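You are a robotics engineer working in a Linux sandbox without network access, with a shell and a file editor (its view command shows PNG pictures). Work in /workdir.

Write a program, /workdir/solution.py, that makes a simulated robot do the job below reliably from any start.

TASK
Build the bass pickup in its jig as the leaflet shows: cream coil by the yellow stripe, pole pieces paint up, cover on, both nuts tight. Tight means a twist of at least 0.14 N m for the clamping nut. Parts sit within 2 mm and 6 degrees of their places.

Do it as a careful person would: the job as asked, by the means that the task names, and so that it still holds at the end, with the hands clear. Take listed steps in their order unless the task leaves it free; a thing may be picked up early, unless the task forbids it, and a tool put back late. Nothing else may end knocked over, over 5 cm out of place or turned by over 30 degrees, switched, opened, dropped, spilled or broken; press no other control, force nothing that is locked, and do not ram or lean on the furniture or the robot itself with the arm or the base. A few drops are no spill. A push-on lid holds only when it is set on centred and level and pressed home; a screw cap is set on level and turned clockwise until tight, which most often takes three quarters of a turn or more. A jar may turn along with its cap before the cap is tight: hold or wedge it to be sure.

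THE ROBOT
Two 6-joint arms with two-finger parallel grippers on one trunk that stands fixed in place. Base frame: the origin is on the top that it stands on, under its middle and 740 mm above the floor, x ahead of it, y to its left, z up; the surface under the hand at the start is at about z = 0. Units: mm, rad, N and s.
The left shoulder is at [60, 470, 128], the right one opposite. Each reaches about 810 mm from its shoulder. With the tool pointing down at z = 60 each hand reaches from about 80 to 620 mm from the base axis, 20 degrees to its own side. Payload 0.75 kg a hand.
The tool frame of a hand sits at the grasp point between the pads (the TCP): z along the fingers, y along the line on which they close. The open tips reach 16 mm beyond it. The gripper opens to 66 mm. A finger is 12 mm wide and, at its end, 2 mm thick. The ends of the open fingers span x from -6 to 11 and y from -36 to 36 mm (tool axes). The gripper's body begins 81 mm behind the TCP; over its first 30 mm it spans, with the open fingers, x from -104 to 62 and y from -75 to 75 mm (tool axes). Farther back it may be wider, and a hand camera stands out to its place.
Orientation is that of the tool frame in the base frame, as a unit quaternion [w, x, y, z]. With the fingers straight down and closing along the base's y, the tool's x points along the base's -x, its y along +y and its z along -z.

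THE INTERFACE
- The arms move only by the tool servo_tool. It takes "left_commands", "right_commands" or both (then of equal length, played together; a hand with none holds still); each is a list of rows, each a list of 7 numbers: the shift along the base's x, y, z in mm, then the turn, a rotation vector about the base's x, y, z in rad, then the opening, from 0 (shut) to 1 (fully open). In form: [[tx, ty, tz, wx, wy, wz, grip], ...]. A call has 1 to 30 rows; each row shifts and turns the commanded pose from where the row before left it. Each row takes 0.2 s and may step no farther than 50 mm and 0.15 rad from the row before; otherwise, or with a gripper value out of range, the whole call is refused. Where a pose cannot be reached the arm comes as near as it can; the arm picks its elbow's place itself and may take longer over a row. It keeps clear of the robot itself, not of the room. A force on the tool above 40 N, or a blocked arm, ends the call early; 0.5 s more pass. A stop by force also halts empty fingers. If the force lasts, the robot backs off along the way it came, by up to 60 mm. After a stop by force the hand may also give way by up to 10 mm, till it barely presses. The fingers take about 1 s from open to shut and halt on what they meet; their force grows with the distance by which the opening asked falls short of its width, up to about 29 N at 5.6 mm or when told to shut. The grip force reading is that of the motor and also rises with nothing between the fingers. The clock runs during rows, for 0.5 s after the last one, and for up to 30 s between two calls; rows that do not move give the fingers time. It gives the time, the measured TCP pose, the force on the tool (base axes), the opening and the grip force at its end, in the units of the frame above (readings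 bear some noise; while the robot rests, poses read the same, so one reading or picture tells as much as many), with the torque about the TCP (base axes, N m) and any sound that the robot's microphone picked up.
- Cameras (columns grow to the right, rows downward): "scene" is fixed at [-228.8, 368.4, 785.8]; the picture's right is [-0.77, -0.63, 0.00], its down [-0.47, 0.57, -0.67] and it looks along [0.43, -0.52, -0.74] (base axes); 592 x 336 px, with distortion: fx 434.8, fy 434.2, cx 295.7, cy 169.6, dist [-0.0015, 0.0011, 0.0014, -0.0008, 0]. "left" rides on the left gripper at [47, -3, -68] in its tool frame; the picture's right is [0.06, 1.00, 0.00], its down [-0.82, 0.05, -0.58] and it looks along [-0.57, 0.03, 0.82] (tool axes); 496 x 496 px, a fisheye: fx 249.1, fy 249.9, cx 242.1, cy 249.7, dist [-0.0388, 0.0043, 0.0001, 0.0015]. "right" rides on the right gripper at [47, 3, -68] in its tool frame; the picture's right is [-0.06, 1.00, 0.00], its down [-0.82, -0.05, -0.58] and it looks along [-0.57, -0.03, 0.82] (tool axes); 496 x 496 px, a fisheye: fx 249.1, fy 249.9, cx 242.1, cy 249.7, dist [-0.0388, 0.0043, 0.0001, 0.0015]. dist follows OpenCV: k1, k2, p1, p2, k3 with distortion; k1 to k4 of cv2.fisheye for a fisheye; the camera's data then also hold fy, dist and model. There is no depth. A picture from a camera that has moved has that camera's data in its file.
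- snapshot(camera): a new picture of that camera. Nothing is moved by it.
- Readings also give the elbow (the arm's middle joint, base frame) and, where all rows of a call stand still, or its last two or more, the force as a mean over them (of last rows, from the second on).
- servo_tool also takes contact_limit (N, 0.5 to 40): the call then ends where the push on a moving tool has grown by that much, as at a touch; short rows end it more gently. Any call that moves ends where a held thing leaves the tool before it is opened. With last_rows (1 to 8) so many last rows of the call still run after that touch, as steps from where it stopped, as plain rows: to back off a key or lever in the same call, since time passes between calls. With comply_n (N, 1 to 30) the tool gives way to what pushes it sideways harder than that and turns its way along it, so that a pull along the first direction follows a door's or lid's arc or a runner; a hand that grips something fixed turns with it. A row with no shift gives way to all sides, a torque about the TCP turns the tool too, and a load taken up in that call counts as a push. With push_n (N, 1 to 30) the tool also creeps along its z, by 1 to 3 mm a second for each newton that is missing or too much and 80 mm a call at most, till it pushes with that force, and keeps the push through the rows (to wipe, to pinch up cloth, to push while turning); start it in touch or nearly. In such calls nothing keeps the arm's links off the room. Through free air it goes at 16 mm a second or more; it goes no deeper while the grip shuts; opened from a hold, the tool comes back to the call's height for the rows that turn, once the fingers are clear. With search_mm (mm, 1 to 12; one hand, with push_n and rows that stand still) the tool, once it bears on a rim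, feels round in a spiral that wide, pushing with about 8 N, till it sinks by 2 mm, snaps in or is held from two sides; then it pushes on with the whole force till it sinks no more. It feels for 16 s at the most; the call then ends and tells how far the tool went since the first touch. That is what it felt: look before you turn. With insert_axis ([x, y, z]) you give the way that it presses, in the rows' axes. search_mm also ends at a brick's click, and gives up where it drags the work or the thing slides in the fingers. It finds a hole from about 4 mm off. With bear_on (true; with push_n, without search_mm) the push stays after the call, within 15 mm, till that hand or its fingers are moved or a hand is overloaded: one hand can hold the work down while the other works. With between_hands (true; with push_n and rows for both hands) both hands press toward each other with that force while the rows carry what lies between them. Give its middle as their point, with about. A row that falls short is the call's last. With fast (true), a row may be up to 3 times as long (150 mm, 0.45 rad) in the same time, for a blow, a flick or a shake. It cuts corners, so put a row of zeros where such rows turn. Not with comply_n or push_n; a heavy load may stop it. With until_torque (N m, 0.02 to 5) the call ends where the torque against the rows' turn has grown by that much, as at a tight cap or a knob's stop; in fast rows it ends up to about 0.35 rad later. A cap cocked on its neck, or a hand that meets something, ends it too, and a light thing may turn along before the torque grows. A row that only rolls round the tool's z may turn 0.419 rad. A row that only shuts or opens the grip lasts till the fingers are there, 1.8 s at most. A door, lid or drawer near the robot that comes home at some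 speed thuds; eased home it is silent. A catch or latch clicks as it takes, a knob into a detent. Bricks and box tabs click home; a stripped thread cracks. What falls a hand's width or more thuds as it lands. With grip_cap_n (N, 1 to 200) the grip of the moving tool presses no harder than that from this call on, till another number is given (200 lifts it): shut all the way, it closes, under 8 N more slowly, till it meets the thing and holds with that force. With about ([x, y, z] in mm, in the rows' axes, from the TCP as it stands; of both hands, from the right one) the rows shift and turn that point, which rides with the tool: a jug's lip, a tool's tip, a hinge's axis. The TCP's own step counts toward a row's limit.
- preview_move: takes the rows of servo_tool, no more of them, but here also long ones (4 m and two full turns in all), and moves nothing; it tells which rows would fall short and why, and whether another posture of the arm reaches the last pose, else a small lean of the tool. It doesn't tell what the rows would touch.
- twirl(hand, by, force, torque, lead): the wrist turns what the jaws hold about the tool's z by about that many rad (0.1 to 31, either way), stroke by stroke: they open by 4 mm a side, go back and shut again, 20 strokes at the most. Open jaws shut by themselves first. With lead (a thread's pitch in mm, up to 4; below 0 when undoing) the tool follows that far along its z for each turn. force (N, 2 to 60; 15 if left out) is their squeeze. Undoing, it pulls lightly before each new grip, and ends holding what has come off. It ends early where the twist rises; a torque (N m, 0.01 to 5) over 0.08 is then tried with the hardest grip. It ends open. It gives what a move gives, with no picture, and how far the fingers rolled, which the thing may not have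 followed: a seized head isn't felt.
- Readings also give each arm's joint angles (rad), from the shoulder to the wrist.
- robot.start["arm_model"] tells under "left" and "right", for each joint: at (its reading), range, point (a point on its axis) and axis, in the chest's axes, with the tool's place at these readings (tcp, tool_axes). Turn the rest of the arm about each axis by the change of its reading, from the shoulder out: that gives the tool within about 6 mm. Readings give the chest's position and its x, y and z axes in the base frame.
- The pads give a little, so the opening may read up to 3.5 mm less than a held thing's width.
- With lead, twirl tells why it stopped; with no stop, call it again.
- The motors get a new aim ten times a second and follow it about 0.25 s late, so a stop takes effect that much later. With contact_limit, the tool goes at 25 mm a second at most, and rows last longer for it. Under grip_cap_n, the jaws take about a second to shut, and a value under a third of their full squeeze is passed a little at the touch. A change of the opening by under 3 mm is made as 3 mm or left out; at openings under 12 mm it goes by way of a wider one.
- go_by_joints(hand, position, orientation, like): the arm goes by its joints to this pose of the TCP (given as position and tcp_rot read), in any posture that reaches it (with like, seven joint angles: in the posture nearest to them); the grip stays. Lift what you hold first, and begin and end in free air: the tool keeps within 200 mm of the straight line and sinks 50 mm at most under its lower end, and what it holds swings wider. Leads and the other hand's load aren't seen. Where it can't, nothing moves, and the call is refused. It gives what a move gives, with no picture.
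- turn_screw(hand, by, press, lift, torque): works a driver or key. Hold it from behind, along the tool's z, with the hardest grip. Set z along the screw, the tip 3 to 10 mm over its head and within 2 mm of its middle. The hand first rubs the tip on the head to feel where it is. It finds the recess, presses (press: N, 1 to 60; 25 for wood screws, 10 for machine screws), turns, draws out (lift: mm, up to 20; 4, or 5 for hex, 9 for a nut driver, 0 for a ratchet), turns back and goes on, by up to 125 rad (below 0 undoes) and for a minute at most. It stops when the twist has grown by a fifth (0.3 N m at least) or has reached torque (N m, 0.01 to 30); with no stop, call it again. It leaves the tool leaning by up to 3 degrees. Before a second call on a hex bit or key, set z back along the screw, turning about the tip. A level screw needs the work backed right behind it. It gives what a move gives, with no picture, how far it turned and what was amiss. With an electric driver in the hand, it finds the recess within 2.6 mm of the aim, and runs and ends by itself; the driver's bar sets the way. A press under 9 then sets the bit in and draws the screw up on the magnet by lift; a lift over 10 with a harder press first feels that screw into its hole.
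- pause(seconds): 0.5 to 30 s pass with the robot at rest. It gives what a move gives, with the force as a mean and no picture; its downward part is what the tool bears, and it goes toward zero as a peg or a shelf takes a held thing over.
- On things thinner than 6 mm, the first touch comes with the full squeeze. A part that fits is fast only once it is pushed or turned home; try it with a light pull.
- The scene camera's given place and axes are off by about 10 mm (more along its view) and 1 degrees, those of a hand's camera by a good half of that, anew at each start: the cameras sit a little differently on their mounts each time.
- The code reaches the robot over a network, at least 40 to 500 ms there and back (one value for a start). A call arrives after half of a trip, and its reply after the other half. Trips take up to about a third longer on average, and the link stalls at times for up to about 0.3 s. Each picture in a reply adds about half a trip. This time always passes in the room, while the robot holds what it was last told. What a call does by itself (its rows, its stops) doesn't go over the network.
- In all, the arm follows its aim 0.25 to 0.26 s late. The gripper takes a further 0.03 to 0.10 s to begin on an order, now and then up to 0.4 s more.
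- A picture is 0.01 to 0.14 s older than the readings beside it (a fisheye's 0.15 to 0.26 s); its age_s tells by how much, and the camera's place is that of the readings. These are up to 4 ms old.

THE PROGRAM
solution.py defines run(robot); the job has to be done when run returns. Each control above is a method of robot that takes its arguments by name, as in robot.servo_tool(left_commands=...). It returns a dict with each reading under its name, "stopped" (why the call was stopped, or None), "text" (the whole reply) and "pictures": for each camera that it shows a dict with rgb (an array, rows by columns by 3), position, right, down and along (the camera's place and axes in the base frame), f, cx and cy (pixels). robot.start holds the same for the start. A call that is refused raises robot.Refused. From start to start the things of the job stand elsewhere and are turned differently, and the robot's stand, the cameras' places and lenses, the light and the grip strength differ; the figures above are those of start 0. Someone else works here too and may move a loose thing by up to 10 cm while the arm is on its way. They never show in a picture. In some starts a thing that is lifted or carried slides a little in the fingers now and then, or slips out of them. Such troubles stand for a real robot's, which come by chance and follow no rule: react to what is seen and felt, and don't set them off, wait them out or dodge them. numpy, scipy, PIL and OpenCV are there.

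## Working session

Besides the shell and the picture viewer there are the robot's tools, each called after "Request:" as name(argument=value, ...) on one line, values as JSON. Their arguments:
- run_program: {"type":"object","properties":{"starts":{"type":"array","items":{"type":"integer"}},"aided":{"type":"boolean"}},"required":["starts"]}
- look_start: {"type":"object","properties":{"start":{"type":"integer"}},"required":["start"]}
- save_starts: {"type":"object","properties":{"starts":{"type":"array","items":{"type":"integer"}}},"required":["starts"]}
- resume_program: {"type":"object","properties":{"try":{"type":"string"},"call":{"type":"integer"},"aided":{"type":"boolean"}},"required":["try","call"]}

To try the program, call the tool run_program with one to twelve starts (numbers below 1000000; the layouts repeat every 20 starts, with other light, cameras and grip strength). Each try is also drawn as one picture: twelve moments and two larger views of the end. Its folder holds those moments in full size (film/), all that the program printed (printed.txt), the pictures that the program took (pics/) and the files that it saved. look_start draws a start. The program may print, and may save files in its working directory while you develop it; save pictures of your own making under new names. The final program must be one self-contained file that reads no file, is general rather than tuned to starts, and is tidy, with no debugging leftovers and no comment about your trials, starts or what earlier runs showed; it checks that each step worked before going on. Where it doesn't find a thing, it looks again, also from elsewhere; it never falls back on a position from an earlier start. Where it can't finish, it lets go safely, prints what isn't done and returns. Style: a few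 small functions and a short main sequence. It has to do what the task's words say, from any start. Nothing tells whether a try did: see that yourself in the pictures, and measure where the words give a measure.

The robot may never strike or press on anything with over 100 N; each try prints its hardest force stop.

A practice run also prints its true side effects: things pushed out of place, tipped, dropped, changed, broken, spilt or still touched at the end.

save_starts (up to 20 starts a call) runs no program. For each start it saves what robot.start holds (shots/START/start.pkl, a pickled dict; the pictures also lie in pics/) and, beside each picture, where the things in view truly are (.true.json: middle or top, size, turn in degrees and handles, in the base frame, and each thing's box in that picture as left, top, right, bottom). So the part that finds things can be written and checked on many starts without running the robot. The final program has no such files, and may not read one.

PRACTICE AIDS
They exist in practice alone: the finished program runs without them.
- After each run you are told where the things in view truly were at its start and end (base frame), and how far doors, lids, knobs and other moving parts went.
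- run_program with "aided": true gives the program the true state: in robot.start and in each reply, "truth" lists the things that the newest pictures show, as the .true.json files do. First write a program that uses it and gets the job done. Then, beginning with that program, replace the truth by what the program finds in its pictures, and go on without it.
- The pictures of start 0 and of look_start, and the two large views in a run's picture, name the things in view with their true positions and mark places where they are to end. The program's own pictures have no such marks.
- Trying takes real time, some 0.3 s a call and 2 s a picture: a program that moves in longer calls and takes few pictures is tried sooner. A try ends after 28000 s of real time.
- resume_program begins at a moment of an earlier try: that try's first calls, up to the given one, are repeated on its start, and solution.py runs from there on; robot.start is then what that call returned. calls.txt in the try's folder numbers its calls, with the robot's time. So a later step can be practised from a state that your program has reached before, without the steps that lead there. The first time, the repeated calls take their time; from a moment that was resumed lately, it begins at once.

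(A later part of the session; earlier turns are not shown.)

```bash
cd /workdir && cat src/b_arm.py src/c_shapes.py src/a_geometry.py
```

```text
# ---------------------------------------------------------------------- arms


JOINTS = [0, 1, 3, 4, 5, 6]
FULL_OPENING = 66.0
ROW_GRID = np.repeat([0.1, np.radians(0.01)], 3)  # the robot rounds a row's numbers to these
# How far (degrees) a joint's command has to lead it to move it backward or forward.
SLACK = np.radians([[-0.12, -0.17, -0.70, -0.10, -0.25, -0.10], [0.12, 0.60, -0.10, 0.10, 0.20, 0.10]])
SHOULDER_SLACK_PER_MM = np.radians([-0.005, -0.0015])


class Trouble(Exception):
    """A step did not work out."""


class Arm:
    """One arm: its kinematics, their calibration, and moves that allow for the joints' friction."""

    def __init__(self, robot, hand):
        self.robot, self.hand = robot, hand
        model, chest = robot.start["arm_model"][hand], np.array(robot.start["chest position"])
        self.axes = unit(np.array(model["axis"])[JOINTS])
        self.points = np.array(model["point"])[JOINTS] + chest
        self.zero, self.range = np.array(model["at"])[JOINTS], np.array(model["range"])[JOINTS]
        self.flange = axes_pose(model["tool_axes"], model["tcp"] + chest)
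        self.side = np.sign(self.points[0, 1])
        self.clockwise = np.eye(6)[5] * np.sign(self.axes[5] @ self.flange[:3, 2])
        self.errors = np.zeros(13)  # six joint offsets, the shoulder's sag, the camera's mount
        self.slack = SLACK.copy()
        self.opening, self.held = FULL_OPENING, None
        self.load = self.taken = self.source = None  # the held thing's pose: in the fingers now, when taken, and on the table
        self.read(robot.start)
        self.command = self.chain(self.q)[0]
        self.nominal_mount = inv(self.command) @ camera_pose(robot.start["pictures"][hand])

    def chain(self, q):
        """The tool pose, its Jacobian and the joints' places at these joint angles."""
        T, axes, points = np.eye(4), [], []
        for axis, point, angle in zip(self.axes, self.points, q - self.zero):
            axes.append(T[:3, :3] @ axis)
            points.append(apply(T, point))
            rotation = cv2.Rodrigues(axis * angle)[0]
            T = T @ pose(rotation, point - rotation @ point)
        T = T @ self.flange
        return T, np.vstack([np.cross(axes, T[:3, 3] - points).T, np.transpose(axes)]), np.array(points)

    def reach(self, q):
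        return np.linalg.norm(self.chain(q)[2][4, :2] - self.points[0, :2])

    def true_pose(self, q, errors=None):
        errors = self.errors if errors is None else errors
        sag = np.eye(6)[1] * errors[6] * (self.reach(q) - 450) / 200
        return self.chain(q + errors[:6] + sag)[0]

    def mount(self, errors=None):
        return motion((self.errors if errors is None else errors)[7:]) @ self.nominal_mount

    @property
    def tool(self):
        return self.true_pose(self.q)

    @property
    def roll(self):
        return self.q @ self.clockwise

    def solve(self, T, q):
        """The joint readings, near q, that truly put the tool at T; None if there are none."""
        for _ in range(25):
            miss = between(self.true_pose(q), T)
            if np.abs(miss * [1, 1, 1, 200, 200, 200]).max() < 0.02:
                inside = (q > self.range[:, 0] + 0.08) & (q < self.range[:, 1] - 0.08)
                return q if inside.all() and q[2] > 0.3 and q[4] > 0.25 else None
            step = np.linalg.lstsq(self.chain(q + self.errors[:6])[1], miss, rcond=None)[0]
            q = q + step * min(1, 0.5 / np.abs(step).max())
        return None

    def nearby(self, T):
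        """The joint readings for a pose close by."""
        q = self.solve(T, self.q)
        if q is None:
            raise Trouble("a pose is out of reach")
        return q

    def posture(self, T):
        """The joint readings of the usual elbow-up posture for T, or None."""
        wrist = apply(T, [0, 0, -200]) - self.points[0]
        bearing = np.arctan2(wrist[1], wrist[0])
        now = self.chain(self.zero)[2][4] - self.points[0]
        q = np.array([self.zero[0] + self.axes[0, 2] * (bearing - np.arctan2(now[1], now[0])), 0.4, 1.3, 0, 1.4, 0])
        roll = between(self.chain(q)[0], T)[3:] @ self.chain(q)[1][3:, 5]
        for q[5] in (roll, roll - np.sign(roll) * 2 * np.pi):
            found = self.solve(T, q.copy())
            if found is not None:
                return found
        return None

    def read(self, reply):
        """Take the joint angles that agree best with a reply's joint and pose readings."""
        hand = self.hand
        seen = pose(Rotation.from_quat(np.roll(reply[hand + "_tcp_rot"], -1)).as_matrix(), reply[hand + "_position"])
        q = np.array(reply[hand + "_joint angles"])[JOINTS]
        T, J, _ = self.chain(q)
        weight = 1 / np.array([0.1] * 3 + [0.001] * 3)
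        self.q = q + np.linalg.lstsq(np.vstack([J * weight[:, None], np.eye(6) / 0.0007]),
                                     np.r_[between(T, seen) * weight, np.zeros(6)], rcond=None)[0]
        self.width, self.reply = reply[hand + "_gripper_width"], reply

    def gap(self):
        """How far each joint's command leads it."""
        T, J, _ = self.chain(self.q)
        gap = np.linalg.solve(J, between(T, self.command))
        return gap + np.linalg.solve(J, between(self.chain(self.q + gap)[0], self.command))

    def leads(self, q):
        leads = self.slack.copy()
        leads[:, 1] += SHOULDER_SLACK_PER_MM * self.reach(q)
        return leads

    def anchor(self):
        """Set the robot's commanded pose to a known one that holds the arm where it is."""
        T = self.chain(self.q + self.leads(self.q).mean(0))[0]
        self.command = pose(T[:3, :3], T[:3, 3].round(1))
        quaternion = np.roll(Rotation.from_matrix(T[:3, :3]).as_quat(), 1).tolist()
        try:
            self.read(self.robot.go_by_joints(hand=self.hand, position=self.command[:3, 3].tolist(), orientation=quaternion))
        except self.robot.Refused as refusal:
            raise Trouble(str(refusal)) from refusal

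    def send(self, commands, rest=2, **options):
        """Play commanded joint angles as rows. Gives why the robot stopped early, or None."""
        rows, grip = [], self.opening / FULL_OPENING
        for q in commands:
            T = self.chain(q)[0]
            step = between(self.command, T)
            count = int(np.ceil(max(np.linalg.norm(step[:3]) / 45, np.linalg.norm(step[3:]) / 0.14, 1e-6)))
            for left in range(count, 0, -1):
                step = np.round(between(self.command, T) / left / ROW_GRID) * ROW_GRID
                rows.append([*step.tolist(), grip])
                self.command = displaced(self.command, step)
        rows += [[0.0] * 6 + [grip]] * rest
        for first in range(0, len(rows), 30):
            self.read(self.robot.servo_tool(**{self.hand + "_commands": rows[first:first + 30]}, **options))
            short = [key for key in self.reply if "out of reach" in key]
            if self.reply["stopped"] or short:
                why = self.reply["stopped"] or short[0]
                log("STOP", self.hand, self.tool[:3, 3], self.reply["stopped"] or [line for line in self.reply["text"].split("\n") if "reach" in line])
                self.anchor()
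                return why
        return None

    def follow(self, path, rest=2, **options):
        """Move through joint angles, each joint led by as much as its friction takes."""
        q, gap, commands = self.q, self.gap(), []
        for goal in path:
            back, forward = self.leads(goal)
            lead = back + (forward - back) * np.clip(0.5 + (goal - q) / np.radians(0.3), 0, 1)
            if np.abs(lead - gap).max() > np.radians(0.3):
                commands.append(q + 0.85 * lead + 0.15 * gap)
            commands.append(goal + lead)
            q, gap = goal, lead
        return self.send(commands, rest, **options)

    def settle(self, T, within=0.3, tries=6):
        """Bring the tool to T through free air, learning the leads as it goes. Gives the miss (mm)."""
        for _ in range(tries):
            goal, miss = self.nearby(T), between(self.tool, T)
            if np.linalg.norm(miss[:3]) < within and np.linalg.norm(miss[3:]) < within * 0.02:
                break
            share = np.clip(0.5 + (goal - self.q) / np.radians(0.3), 0, 1)
            why = self.follow([goal], rest=3)
            if why is None:
                self.slack += 0.3 * np.array([1 - share, share]) * np.clip(goal - self.q, -0.01, 0.01)
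            elif "out of reach" not in why:
                raise Trouble("the arm met something")
        return np.linalg.norm(between(self.tool, T)[:3])

    def move(self, T, rest=2):
        """Go straight to a pose close by."""
        path = self.line(self.q, self.nearby(T))
        why = "a pose is out of reach" if path is None else self.follow(path, rest)
        if why:
            raise Trouble(why)

    def set_jaws(self, opening):
        self.opening = opening
        self.send([], rest=1)
        self.send([], rest=2)

    def line(self, start, end):
        """Joint angles along the tool's straight line from one posture to another, or None."""
        a, b = self.true_pose(start)[:3, 3], self.true_pose(end)[:3, 3]
        count = int(max(np.linalg.norm(b - a) / 30, np.abs(end - start).max() / 0.13)) + 1
        path = []
        for share in np.linspace(0, 1, count + 1)[1:]:
            q = start + share * (end - start)
            path.append(self.solve(pose(self.true_pose(q)[:3, :3], a + share * (b - a)), q))
            if path[-1] is None:
                return None
        return path


# -------------------------------------------------------------------- shapes

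BOTH, ON_EDGE = (-1, 1), "coil on edge"
BLOCK_TOP, STUD_TOP, STUD_Y = 28.0, 45.0, 63.0
PLATE_TOP, COIL_X, COIL_TOP, HOLE_YS = 2.0, 16.5, 12.0, (-28.5, -9.5, 9.5, 28.5)
POLE_LENGTH, NUT_LENGTH, RACK_FLOOR = 20.0, 30.0, 4.0


class Shape:
    """A thing's edges, for fitting it to pictures, and the boxes and drums that it fills."""

    def __init__(self):
        self.points, self.tangents = np.zeros((0, 3)), np.zeros((0, 3))
        self.boxes, self.drums, self.outlined = [], [], []

    def add(self, points, tangents):
        self.points, self.tangents = np.vstack([self.points, points]), np.vstack([self.tangents, tangents])

    def line(self, a, b, count):
        self.add(np.linspace(a, b, count + 2)[1:-1], np.tile(unit(np.subtract(b, a)), (count, 1)))

    def ring(self, x, y, z, radius, count=14):
        way = circle(count)
        self.add([x, y, z] + radius * way, np.cross(Z, way))

    def outline(self, x0, x1, y0, y1, z):
        for y in (y0, y1):
            self.line((x0, y, z), (x1, y, z), int((x1 - x0) / 4) + 2)
        for x in (x0, x1):
            self.line((x, y0, z), (x, y1, z), int((y1 - y0) / 4) + 2)

    def block(self, half_x, half_y, top):
        self.outline(-half_x, half_x, -half_y, half_y, top)
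        self.boxes.append(np.array([[-half_x, -half_y, 0], [half_x, half_y, top]]))

    def drum(self, radius, bottom, top, count=20):
        self.ring(0, 0, top, radius, count)
        self.ring(0, 0, bottom, radius, count)
        self.drums.append((radius, bottom, top))
        self.outlined.append((radius, bottom, top))

    def edges(self, eye):
        """Edge points and their directions, with the drums' outlines as seen from the eye."""
        points, tangents = [self.points], [self.tangents]
        for radius, bottom, top in self.outlined:
            spread = np.arccos(min(radius / (np.hypot(*eye[:2]) + 1e-9), 1))
            for angle in np.arctan2(eye[1], eye[0]) + spread * np.array(BOTH):
                side = radius * np.cos(angle), radius * np.sin(angle)
                points.append(np.linspace([*side, bottom], [*side, top], 9)[1:-1])
                tangents.append(np.tile(Z, (7, 1)))
        return np.vstack(points), np.vstack(tangents)

    def hides(self, eye, points, margin=-0.15):
        """Which points the thing hides from the eye."""
        ray = points - eye + 1e-9
        hidden = np.zeros(len(points), bool)
        for low, high in self.boxes:
            a, b = (low - margin - eye) / ray, (high + margin - eye) / ray
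            enter, leave = np.minimum(a, b).max(1), np.maximum(a, b).min(1)
            hidden |= (enter < leave) & (enter < 1) & (leave > 0)
        for radius, bottom, top in self.drums:
            square, half = (ray[:, :2] ** 2).sum(1), ray[:, :2] @ eye[:2]
            root = np.sqrt(np.maximum(half ** 2 - square * (eye[:2] @ eye[:2] - (radius + margin) ** 2), 0))
            a, b = (bottom - margin - eye[2]) / ray[:, 2], (top + margin - eye[2]) / ray[:, 2]
            enter = np.maximum((-half - root) / square, np.minimum(a, b))
            leave = np.minimum((-half + root) / square, np.maximum(a, b))
            hidden |= (enter < leave) & (enter < 1) & (leave > 0)
        return hidden

    def distance(self, points):
        """How far points lie outside the thing."""
        gaps = [np.abs(points - (low + high) / 2) - (high - low) / 2 for low, high in self.boxes]
        gaps += [np.c_[np.hypot(points[:, 0], points[:, 1]) - radius, np.abs(points[:, 2] - (low + top) / 2) - (top - low) / 2]
                 for radius, low, top in self.drums]
        return np.min([np.linalg.norm(np.maximum(gap, 0), axis=1) + np.minimum(gap.max(1), 0) for gap in gaps], 0)

    def solids(self):
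        """The corner points of each convex piece."""
        return [np.array(list(itertools.product(*box.T))) for box in self.boxes] + [
            np.vstack([radius * circle(16) + z * Z for z in ends]) for radius, *ends in self.drums]

    def corners(self):
        return np.vstack(self.solids())

    def size(self):
        return np.ptp(self.corners, axis=0)


def circle(count):
    angles = np.arange(count) * 2 * np.pi / count
    return np.c_[np.cos(angles), np.sin(angles), np.zeros(count)]


def make_shapes():
    """All shapes stand on z = 0 with their length along y; poles and nuts have their axis along z."""
    shapes = {name: Shape() for name in ("jig", "rack", "stand", "plate", "coil", ON_EDGE, "cover", "pole", "nut")}
    jig, rack, stand, plate, coil, on_edge, cover, pole, nut = shapes.values()
    jig.block(48.8, 93.6, 15.5)
    jig.block(18.8, 77.5, BLOCK_TOP)
    jig.outline(-47.0, -36.7, -40, 40, 17.4)
    rack.block(35.9, 67.4, 12.2)
    stand.block(18, 50, 14)
    plate.block(28.4, 73, PLATE_TOP)
    coil.block(9.1, 46, COIL_TOP)
    cover.block(28.6, 50.1, 19.1)
    cover.boxes.append(np.array([[-11.1, -73.2, 0], [11.1, 73.2, 2]]))
    for y in HOLE_YS:
        coil.ring(0, y, COIL_TOP, 4.65)
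    for end in BOTH:
        plate.ring(0, end * STUD_Y, PLATE_TOP, 2.8)
        coil.ring(0, end * 40, COIL_TOP, 1.95, 8)
        cover.ring(0, end * STUD_Y, 2, 2.76)
        cover.line((-11.1, end * 73.2, 2), (11.1, end * 73.2, 2), 8)
        for side in BOTH:
            jig.ring(side * 39.9, end * 84.7, 17.8, 3.35, 10)
            plate.ring(side * COIL_X, end * 40, 8.6, 1.4, 6)
            cover.line((side * 11.1, end * 50.1, 2), (side * 11.1, end * 73.2, 2), 8)
            for y in (9.5, 28.5):
                cover.ring(side * COIL_X, end * y, 19.1, 5.1)
            for y in (15, 45):
                rack.ring(side * 16, end * y, 12.2, 5.34, 10)
    on_edge.boxes.append(np.array([[-6, -46, 0], [6, 46, 18]]))
    on_edge.outline(-4, 4, -45, 45, 18)
    pole.drum(4.5, 0, 9.6, 12)
    pole.drum(4.55, 9.6, POLE_LENGTH, 28)
    nut.drum(5.5, 0, 20, 12)
    nut.drum(11.8, 20, NUT_LENGTH, 28)
    for z in (0, NUT_LENGTH):
        nut.ring(0, 0, z, 2.65, 12)
    return shapes


SHAPES = make_shapes()


def finger_edges(width):
    """The sharp edges of both fingers, in the tool frame."""
    fingers = Shape()
    for side in BOTH:
        near, far, far_root, outer, outer_root = (np.array([[7.76, 0, 16], [-1.43, -0.1, 15.9], [-23.5, 6.1, -45.2], [
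            8.49, 1.4, 16], [17.9, 22.5, -31.4]]) + width / 2 * Y) * [1, side, 1]
        fingers.line(near, far, 8)
        fingers.line(far, far_root, 24)
        fingers.line(outer, outer_root, 24)
    return fingers


def finger_slices(width, side, count):
    """The corners of one finger's cross-sections from its tip to its root, in the tool frame."""
    depths, far, near, inner, outer = np.array([[-72, -30, 26, 9, 45], [-44, -23.5, 26, 6.1, 31], [
        -36.7, -20.5, 19, 5.3, 25], [16, -1.5, 8.5, 0, 1.8]]).T
    return np.array([[(np.interp(z, depths, x), side * (width / 2 + np.interp(z, depths, y)), z)
                      for x in (far, near) for y in (inner, outer)] for z in np.linspace(16, -72, count)])


@functools.cache
def gripper_points(width):
    """Points that outline the gripper and the wrist, in the tool frame."""
    fingers = [finger_slices(width, side, 19).reshape(-1, 3) for side in BOTH]
    body = [(x, y, z) for x in np.linspace(-104, 62, 7) for y in np.linspace(-75, 75, 5) for z in (-81, -111)]
    camera = [(x, y, -62) for x in (40, 62) for y in (-18, 18)]
    return np.vstack(fingers + [body, camera] + [50 * circle(8) - depth * Z for depth in (160, 220)])


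def robot_bodies(arms):
    """The camera mast and the arms' feet, as (shape, pose)."""
    foot, tube, base = Shape(), Shape(), Shape()
    foot.drums, tube.drums = [(50, 0, 44), (40, 44, 90)], [(26, 0, 600)]
    base.drums = [(104, 0, 22), (68, 0, 190)]
    base.boxes = [np.array([[-190, -50, 0], [0, 50, 60]]), np.array([[-80, -98, 0], [80, 98, 80]])]
    return [(foot, np.eye(4)), (tube, shift(z=70) @ turn(Y, -16))] + [(base, shift(*arm.points[0, :2])) for arm in arms]
import collections
import functools
import itertools

import cv2
import numpy as np
from scipy.optimize import least_squares
from scipy.spatial.transform import Rotation

# ------------------------------------------------------------------ geometry

X, Y, Z = np.eye(3)


def unit(v):
    v = np.asarray(v, float)
    return v / (np.linalg.norm(v, axis=-1, keepdims=True) + 1e-12)


def pose(rotation=np.eye(3), place=(0, 0, 0)):
    T = np.eye(4)
    T[:3, :3], T[:3, 3] = rotation, place
    return T


def shift(x=0.0, y=0.0, z=0.0):
    return pose(place=(x, y, z))


def turn(axis, degrees):
    return pose(cv2.Rodrigues(axis * np.radians(degrees))[0])


def inv(T):
    return pose(T[:3, :3].T, -T[:3, :3].T @ T[:3, 3])


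def apply(T, points):
    return np.asarray(points, float) @ T[:3, :3].T + T[:3, 3]


def motion(step):
    """The pose for a shift (mm) and a rotation vector (rad)."""
    return pose(cv2.Rodrigues(np.array(step[3:], float))[0], step[:3])


def between(A, B):
    """The shift and rotation vector, in the outer frame, that take pose A to pose B."""
    return np.r_[B[:3, 3] - A[:3, 3], Rotation.from_matrix(B[:3, :3] @ A[:3, :3].T).as_rotvec()]


def displaced(T, step):
    """T after a shift and a turn, both in the outer frame."""
    return pose(motion(step)[:3, :3] @ T[:3, :3], T[:3, 3] + step[:3])


def axes_pose(axes, place):
    return pose(Rotation.from_matrix(np.transpose(axes)).as_matrix(), place)


def heading(v):
    return np.degrees(np.arctan2(v[1], v[0]))


DOWN = pose(np.diag([-1.0, 1.0, -1.0]))


def levelled(T, z):
    """T laid flat at the height z."""
    return shift(*T[:2, 3], z) @ turn(Z, heading(T[:3, 0]))
```

```bash
cd /workdir && cat src/d_vision.py src/g_plans.py dev_main.py res.sh show.py
```

```text
# -------------------------------------------------------------------- vision


def camera_pose(picture):
    return axes_pose([picture["right"], picture["down"], picture["along"]], picture["position"])


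class View:
    """A hand camera's picture, with the posture in which it was taken."""

    def __init__(self, arm, picture):
        self.arm, self.q, self.width = arm, arm.q, arm.width
        self.focal, self.centre = np.array([picture["f"], picture["fy"]]), np.array([picture["cx"], picture["cy"]])
        self.lens = np.r_[picture["dist"][::-1], 1]
        self.image = cv2.GaussianBlur(picture["rgb"].astype(np.float32), (0, 0), 0.7)
        self.rim = cv2.circle(np.zeros(self.image.shape[:2], np.uint8), self.centre.astype(int).tolist(), 265, 1, -1) > 0
        self.update()

    def update(self):
        """Place the camera by the arm's present calibration and mask out the fingers."""
        self.tool = self.arm.true_pose(self.q)
        self.camera = self.tool @ self.arm.mount()
        pieces = [piece for side in BOTH for slices in [finger_slices(self.width, side, 13)]
                  for piece in np.concatenate([slices[1:], slices[:-1]], 1)]
        fingers = self.silhouette(pieces, inv(self.arm.mount()))
        self.usable = self.rim & (cv2.dilate(fingers.astype(np.uint8), np.ones((5, 5), np.uint8)) == 0)

    def project(self, points):
        across = np.hypot(points[..., 0], points[..., 1]) + 1e-9
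        angle = np.arctan2(across, points[..., 2])
        return points[..., :2] * (angle * np.polyval(self.lens, angle ** 2) / across)[..., None] * self.focal + self.centre

    def ground(self, pixels, z):
        """Where the pixels' rays meet the level z."""
        flat = (pixels - self.centre) / self.focal
        bent = angle = np.linalg.norm(flat, axis=-1) + 1e-9
        for _ in range(6):
            angle = bent / np.polyval(self.lens, angle ** 2)
        rays = np.c_[flat * (np.sin(angle) / bent)[:, None], np.cos(angle)] @ self.camera[:3, :3].T
        return self.camera[:3, 3] + rays * ((z - self.camera[2, 3]) / np.minimum(rays[:, 2], -1e-3))[:, None]

    def sample(self, pixels, image=None):
        pixels = np.asarray(pixels, np.float32).reshape(len(pixels), -1, 2)
        image = self.image if image is None else image.astype(np.float32)
        return cv2.remap(image, pixels[..., 0], pixels[..., 1], cv2.INTER_LINEAR)

    def silhouette(self, solids, T):
        mask = np.zeros(self.rim.shape, np.uint8)
        for corners in solids:
            cv2.fillConvexPoly(mask, cv2.convexHull(np.int32(self.project(apply(T, corners)) * 8)), 1, shift=3)
        return mask > 0

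    def tints(self):
        """Log red and blue over green, and log brightness, each against the mat's."""
        light = np.log(self.image + 8)
        tints = np.dstack([light[..., 0] - light[..., 1], light[..., 2] - light[..., 1], light.mean(2)])
        green = self.usable & (tints[..., 0] < -0.08) & (tints[..., 1] < -0.1)
        return np.moveaxis(tints - np.median(tints[green if green.any() else self.rim], 0), 2, 0)

    def match(self, shape, T, reach, others):
        """For each visible edge point, the nearest strong edge across it within reach (pixels)."""
        eye = inv(T)[:3, 3]
        points, tangents = shape.edges(eye)
        pixels = self.project(apply(T, points))
        shown = ~shape.hides(eye, points) & (self.sample(pixels, self.usable)[:, 0] > 0.99)
        for other, place in others:
            shown &= ~other.hides(inv(place)[:3, 3], apply(inv(place) @ T, points), 0.7)
        if shown.sum() < 10:
            return None
        points, pixels = points[shown], pixels[shown]
        along = unit(self.project(apply(T, points + 0.1 * tangents[shown])) - pixels)
        across, steps = along[:, ::-1] * [-1, 1], np.arange(-reach - 1, reach + 1.1, 0.5)
        line = pixels[:, None] + steps[:, None] * across[:, None]
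        profile = sum(self.sample(line + offset * along[:, None]) for offset in (-0.8, 0, 0.8)) / 3
        slope = np.linalg.norm(profile[:, 2:] - profile[:, :-2], axis=-1)
        before, middle, after, steps = slope[:, :-2], slope[:, 1:-1], slope[:, 2:], steps[2:-2]
        merit = ((middle >= after) & (middle > before)) * np.minimum(middle, 25) * np.exp(-(steps / reach) ** 2)
        best = np.arange(len(points)), merit.argmax(1)
        bend = np.minimum(before[best] - 2 * middle[best] + after[best], -1e-6)
        offset = steps[best[1]] + 0.5 * np.clip(0.5 * (before[best] - after[best]) / bend, -1, 1)
        return points, pixels + offset[:, None] * across, across, np.clip((middle[best] - 2) / 8, 0, 1) * (merit[best] > 0)

    def misses(self, T, points, pixels, across, strength):
        """How far matched edge points miss their edges, how that changes with the pose, and how sure each match is."""
        seen = apply(T, points)
        error = ((self.project(seen) - pixels) * across).sum(1)
        slope = ((self.project(seen[:, None] + 1e-3 * T[:3, :3].T) - pixels[:, None]) * across[:, None]).sum(2)
        slope = (slope - error[:, None]) / 1e-3
        return error, np.c_[slope, np.cross(points, slope)], strength

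    def fit(self, shape, start, play, reaches=(8, 5, 3, 2, 2), others=(), partners=()):
        """Fit a shape's pose in the camera frame to the edges in this picture and in those of the partner views.

        play is how far (mm, rad; in the shape's frame) it may be from start. others hide it."""
        T, prior = start, np.diag(1 / np.square(play))
        frames = {view: inv(view.camera) @ self.camera for view in (self, *partners)}
        for reach in reaches:
            matches = {view: view.match(shape, frame @ T, reach, [(other, frame @ place) for other, place in others])
                       for view, frame in frames.items()}
            if matches[self] is None:
                return Fit(start, np.float64(0), 0, np.diag(np.square(play)))
            for power in (1, 1, 2):
                error, J, strength = map(np.concatenate, zip(*(view.misses(frames[view] @ T, *found)
                                                               for view, found in matches.items() if found)))
                weight = strength / (1 + (4 * error / reach) ** 2) ** power
                H = J.T @ (J * weight[:, None]) + prior
                T = T @ motion(-np.linalg.solve(H, J.T @ (weight * error) + prior @ between(np.eye(4), inv(start) @ T)))
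        good = (strength > 0.2) & (np.abs(error) < 0.8)
        return Fit(T, good.mean(), good.sum(), np.linalg.inv(H))


Fit = collections.namedtuple("Fit", "pose score count spread")


# ------------------------------------------------------------- choosing grips

SPARE = (15, 12, 7)  # by how much the fingers open wider than a thing, as there is room
LET_GO, PAD_MIDDLE = 7, 3
DETOUR = 20  # the cost of setting a part down and taking it anew
# How high over a flat thing's underside the fingertips go, each with a cost, and how far what it rests on may hold them up.
TIP_HEIGHTS = {"plate": {-4: 0, -2: 15}, "cover": {7: 0, 13: 8}, "coil": {3: 0, 7: 8}, ON_EDGE: {10: 0}}
GIVE = {"plate": 3.2}
# For each angle between the tool and a round thing's axis: the height of the grip and how far the tips go past it.
ROUND_GRIPS = {"pole": {0: (17, 3.5), 10: (17, 3), 20: (17, 2.5), 30: (17, 2), 40: (10, 0.3), 70: (10, 2), 90: (11, 3), 110: (11, 2), 135: (11, 0.3)},
               "nut": {0: (25, 5), 15: (25, 4), 45: (25, 4), 70: (25, 5), 90: (25, 6), 110: (24, 5), 135: (22, 4)}}

Move = collections.namedtuple("Move", "cost arm grip source target")
NO_MOVE = Move(np.inf, None, None, None, None)


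def fingertips(depth=0):
    """The tool pointing down, the middle of its fingertips so far below the origin."""
    return DOWN @ shift(-PAD_MIDDLE, 0, depth - 16)


def grips(name, angles):
    """Tool poses in a thing's frame at these angles to its axis, each with a cost for leaning and for being off centre."""
    if name not in ROUND:
        return [(cost + (lean / 10) ** 2 + abs(along) / 2, shift(0, along, height + abs(lean) / 12) @ turn(X, lean) @ turn(Z, 90) @ fingertips())
                for height, cost in TIP_HEIGHTS[name].items() for lean in (0, 15, -15, 22, -22, 30, -30) for along in (0, 20, -20)]
    across = [((angle / 10) ** 2 if angle < 35 else 2 * (angle in (70, 110)), shift(z=height) @ turn(Y, -angle) @ turn(Z, flip) @ fingertips(depth))
              for angle, (height, depth) in ROUND_GRIPS[name].items() if angles[0] <= angle <= angles[1] for flip in (0, 180)[:1 + (angle > 0)]]
    end_to_end = [(8 + abs(lean) / 5, shift(z=SHAPES[name].size[2] / 2) @ turn(Z, lean) @ turn(Y, -90) @ turn(Z, flip) @ fingertips(2))
                  for flip in (90, 270) for lean in (0, 20, -20)]
    return across + end_to_end * (angles[1] >= 90)


def span(thing, grip):
    """A thing's width between the fingers."""
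    return np.ptp(apply(inv(grip), thing.shape.corners)[:, 1])


def opening_for(thing, grip, spare=SPARE[-1]):
    return min(span(thing, grip) + spare, FULL_OPENING)


def spun(thing, place, angles):
    """A thing's pose turned about the vertical through its middle."""
    middle = apply(place, thing.shape.size * Z / 2)
    return [shift(*middle) @ turn(Z, angle) @ shift(*-middle) @ place for angle in angles]


def alike(thing, place):
    """The poses that can't be told from this one."""
    angles = (0, 180) if thing.name not in ROUND else range(0, 360, 15) if abs(place[2, 2]) > 0.7 else (0,)
    return [place @ turn(Z, angle) for angle in angles]


def easiest(bench, arm, thing, places, grip):
    """Of these places of a thing, the one at which the grip is least awkward, with its cost."""
    others, best = [other for other in bench.things if other is not thing], (np.inf, None)
    reaches = [np.linalg.norm(apply(place @ grip, -200 * Z)[:2] - arm.points[0, :2]) for place in places]
    for place, reach in zip(places, reaches):
        far = (max(reach - 490, 0) / 20) ** 2 + (max(230 - reach, 0) / 20) ** 2
        if reach > 600 or far > best[0]:
            continue
        margins = bench.margins(shift(z=GIVE.get(thing.name, 0)) @ place @ grip, opening_for(thing, grip), others)
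        cost = far + np.sum(np.maximum(3 - margins[1:], 0) ** 2) + (1 + (place @ grip)[0, 0]) / 10
        cost += 10 * sum(np.linalg.norm(between(place @ grip, T) / [15, 15, 200, 0.4, 0.4, 0.6]) < 1 for T in bench.mishaps)
        q = arm.posture(place @ grip) if margins[0] > 0 and margins[1:].min() > 0.4 and cost < best[0] else None
        if q is not None:
            cost += np.sum(np.square([max(0.6 - q[4], 0) * 6, max(abs(q[5]) - 2.5, 0) * 3, q[5] / 4]))
            best = min(best, (cost, place), key=lambda option: option[0])
    return best


def best_move(bench, thing, sources, targets, angles):
    """The least awkward way to take a thing at one of the sources and put it at one of the targets."""
    best = NO_MOVE
    for cost, grip in sorted(grips(thing.name, angles), key=lambda option: option[0]):
        for arm in bench.arms if cost < best.cost else ():
            taking, source = easiest(bench, arm, thing, sources, grip)
            if cost + taking < best.cost:
                putting, target = easiest(bench, arm, thing, targets, grip)
                best = min(best, Move(cost + taking + putting, arm, grip, source, target), key=lambda move: move.cost)
    return best


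def free_spots(bench, thing, near):
    """Places on the table with room for a thing, those closest to near first."""
    spots = np.array([(x, y, 5.0) for x in range(130, 420, 40) for y in range(-320, 321, 40)])
    obstacles = bench.bodies + [(other.shape, other.pose) for other in bench.things if other is not thing]
    room = np.min([bench.ground.room(spots) - 20] + [shape.distance(apply(inv(place), spots)) for shape, place in obstacles], 0)
    spots = spots[room > thing.shape.size.max() / 2 + 25]
    return [shift(x, y) for x, y, _ in sorted(spots, key=lambda spot: np.linalg.norm(spot - near))]


def next_move(bench, thing, seat):
    """A part's move into its seat, or else to a free spot and an attitude from which it gets there more easily."""
    sources, seats, seating = alike(thing, thing.pose), alike(thing, seat), (0, 0 if thing.name == "nut" else 30)
    spots = free_spots(bench, thing, (seat[:3, 3] + thing.middle) / 2)[:24]
    if thing.name == ON_EDGE:
        tipping = [T for spot in spots[:6] for T in spun(thing, spot @ shift(z=4.3) @ turn(Y, 46), range(0, 360, 30))]
        return best_move(bench, thing, sources, tipping, seating)
    best = best_move(bench, thing, sources, seats, seating) if thing.upright else NO_MOVE
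    righting = (0, 30) if thing.upright or thing.name not in ROUND else (35, 50)
    to_stand, to_lie = (best_move(bench, thing, sources, sources, angles).cost / 2 for angles in (righting, (60, 135)))
    for spot in spots:
        if DETOUR + min(to_stand, to_lie) >= best.cost:
            break
        standing = spun(thing, spot, range(0, 360, 15))
        onward = DETOUR + best_move(bench, thing, standing, seats, seating).cost
        if onward + to_stand < best.cost:
            first = best_move(bench, thing, sources, standing, righting)
            best = min(best, first._replace(cost=first.cost + onward), key=lambda move: move.cost)
        if onward + to_lie + DETOUR < best.cost and thing.name in ROUND and not thing.upright:
            second = best_move(bench, thing, spun(thing, spot @ lying(thing.name, 0), range(0, 360, 30)), standing, righting)
            first = best_move(bench, thing, sources, [second.source], (60, 135)) if second.arm else second
            best = min(best, first._replace(cost=first.cost + second.cost + onward + DETOUR), key=lambda move: move.cost)
    return best
import sys; sys.path.insert(0,'/workdir')
import harness, lib
harness.instrument()
def run(robot):
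    lib.run(harness.Proxy(robot))
# sh res.sh CHECKPOINT LASTSTEP : go on from a checkpoint taken at a mishap
cat > /workdir/solution.py <<F
import sys; sys.path.insert(0,'/workdir')
import harness, lib
harness.instrument()
def run(robot):
    b=harness.restore(robot,'$1'); S=lib.make_steps(); first=sum(t.done for t in b.things)-3; b.mishaps=[]
    def again(bench,step):
        if not bench.mishaps and step is S[first] and '/ck_s' not in '$1': raise lib.Trouble('resumed')
        lib.build(bench,step)
    for s in S[first:$2]:
        if not lib.persist(b,again,s): break
F
import sys
from harness import *
from tools import save,grid,flip
from off import overlay
class R: start=None; Refused=Exception
def bench(path='016_start0/ck_explored.pkl'):
    b=restore(R,path)
    for a in b.arms: a.load=None
    return b
def logof(run):
    f=open(f'/workdir/runs/{run}/log.pkl','rb'); L=[]
    while f.peek(1): e=pickle.load(f); L+=e if isinstance(e,list) else [e]
    return L
if __name__=='__main__':
    L=logof(sys.argv[1]); idx=[int(i) for i in sys.argv[2].split(',')]; ims=[]
    for i in idx:
        im=flip(L[i]['pic']['rgb']); cv2.putText(im,f"{i} {L[i]['tag']}",(4,16),0,.55,(255,255,0),1,cv2.LINE_AA); ims.append(im)
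    save('s',grid(ims,min(3,len(ims))))
def crop(v,rgb,P,extra=None,r=45,sc=5):
    c=v.project(apply(inv(v.camera),[P]))[0]
    M=np.array([[-sc,0,(c[0]+r)*sc],[0,-sc,(c[1]+r)*sc]],float)
    im=cv2.warpAffine(rgb,M,(2*r*sc,2*r*sc),flags=cv2.INTER_CUBIC)
    if extra is not None and len(extra):
        for p in v.project(apply(inv(v.camera),extra)): cv2.circle(im,tuple(np.int32((M@[*p,1])*16).tolist()),22,(255,0,255),-1,cv2.LINE_AA,4)
    return im
def shown(v,shape,T):
    eye=apply(inv(T),v.camera[:3,3]); P,_=shape.edges(eye); return apply(T,P[~shape.hides(eye,P)])
def gam(im,g=.6): return (255*(im/255.)**g).astype(np.uint8)
```

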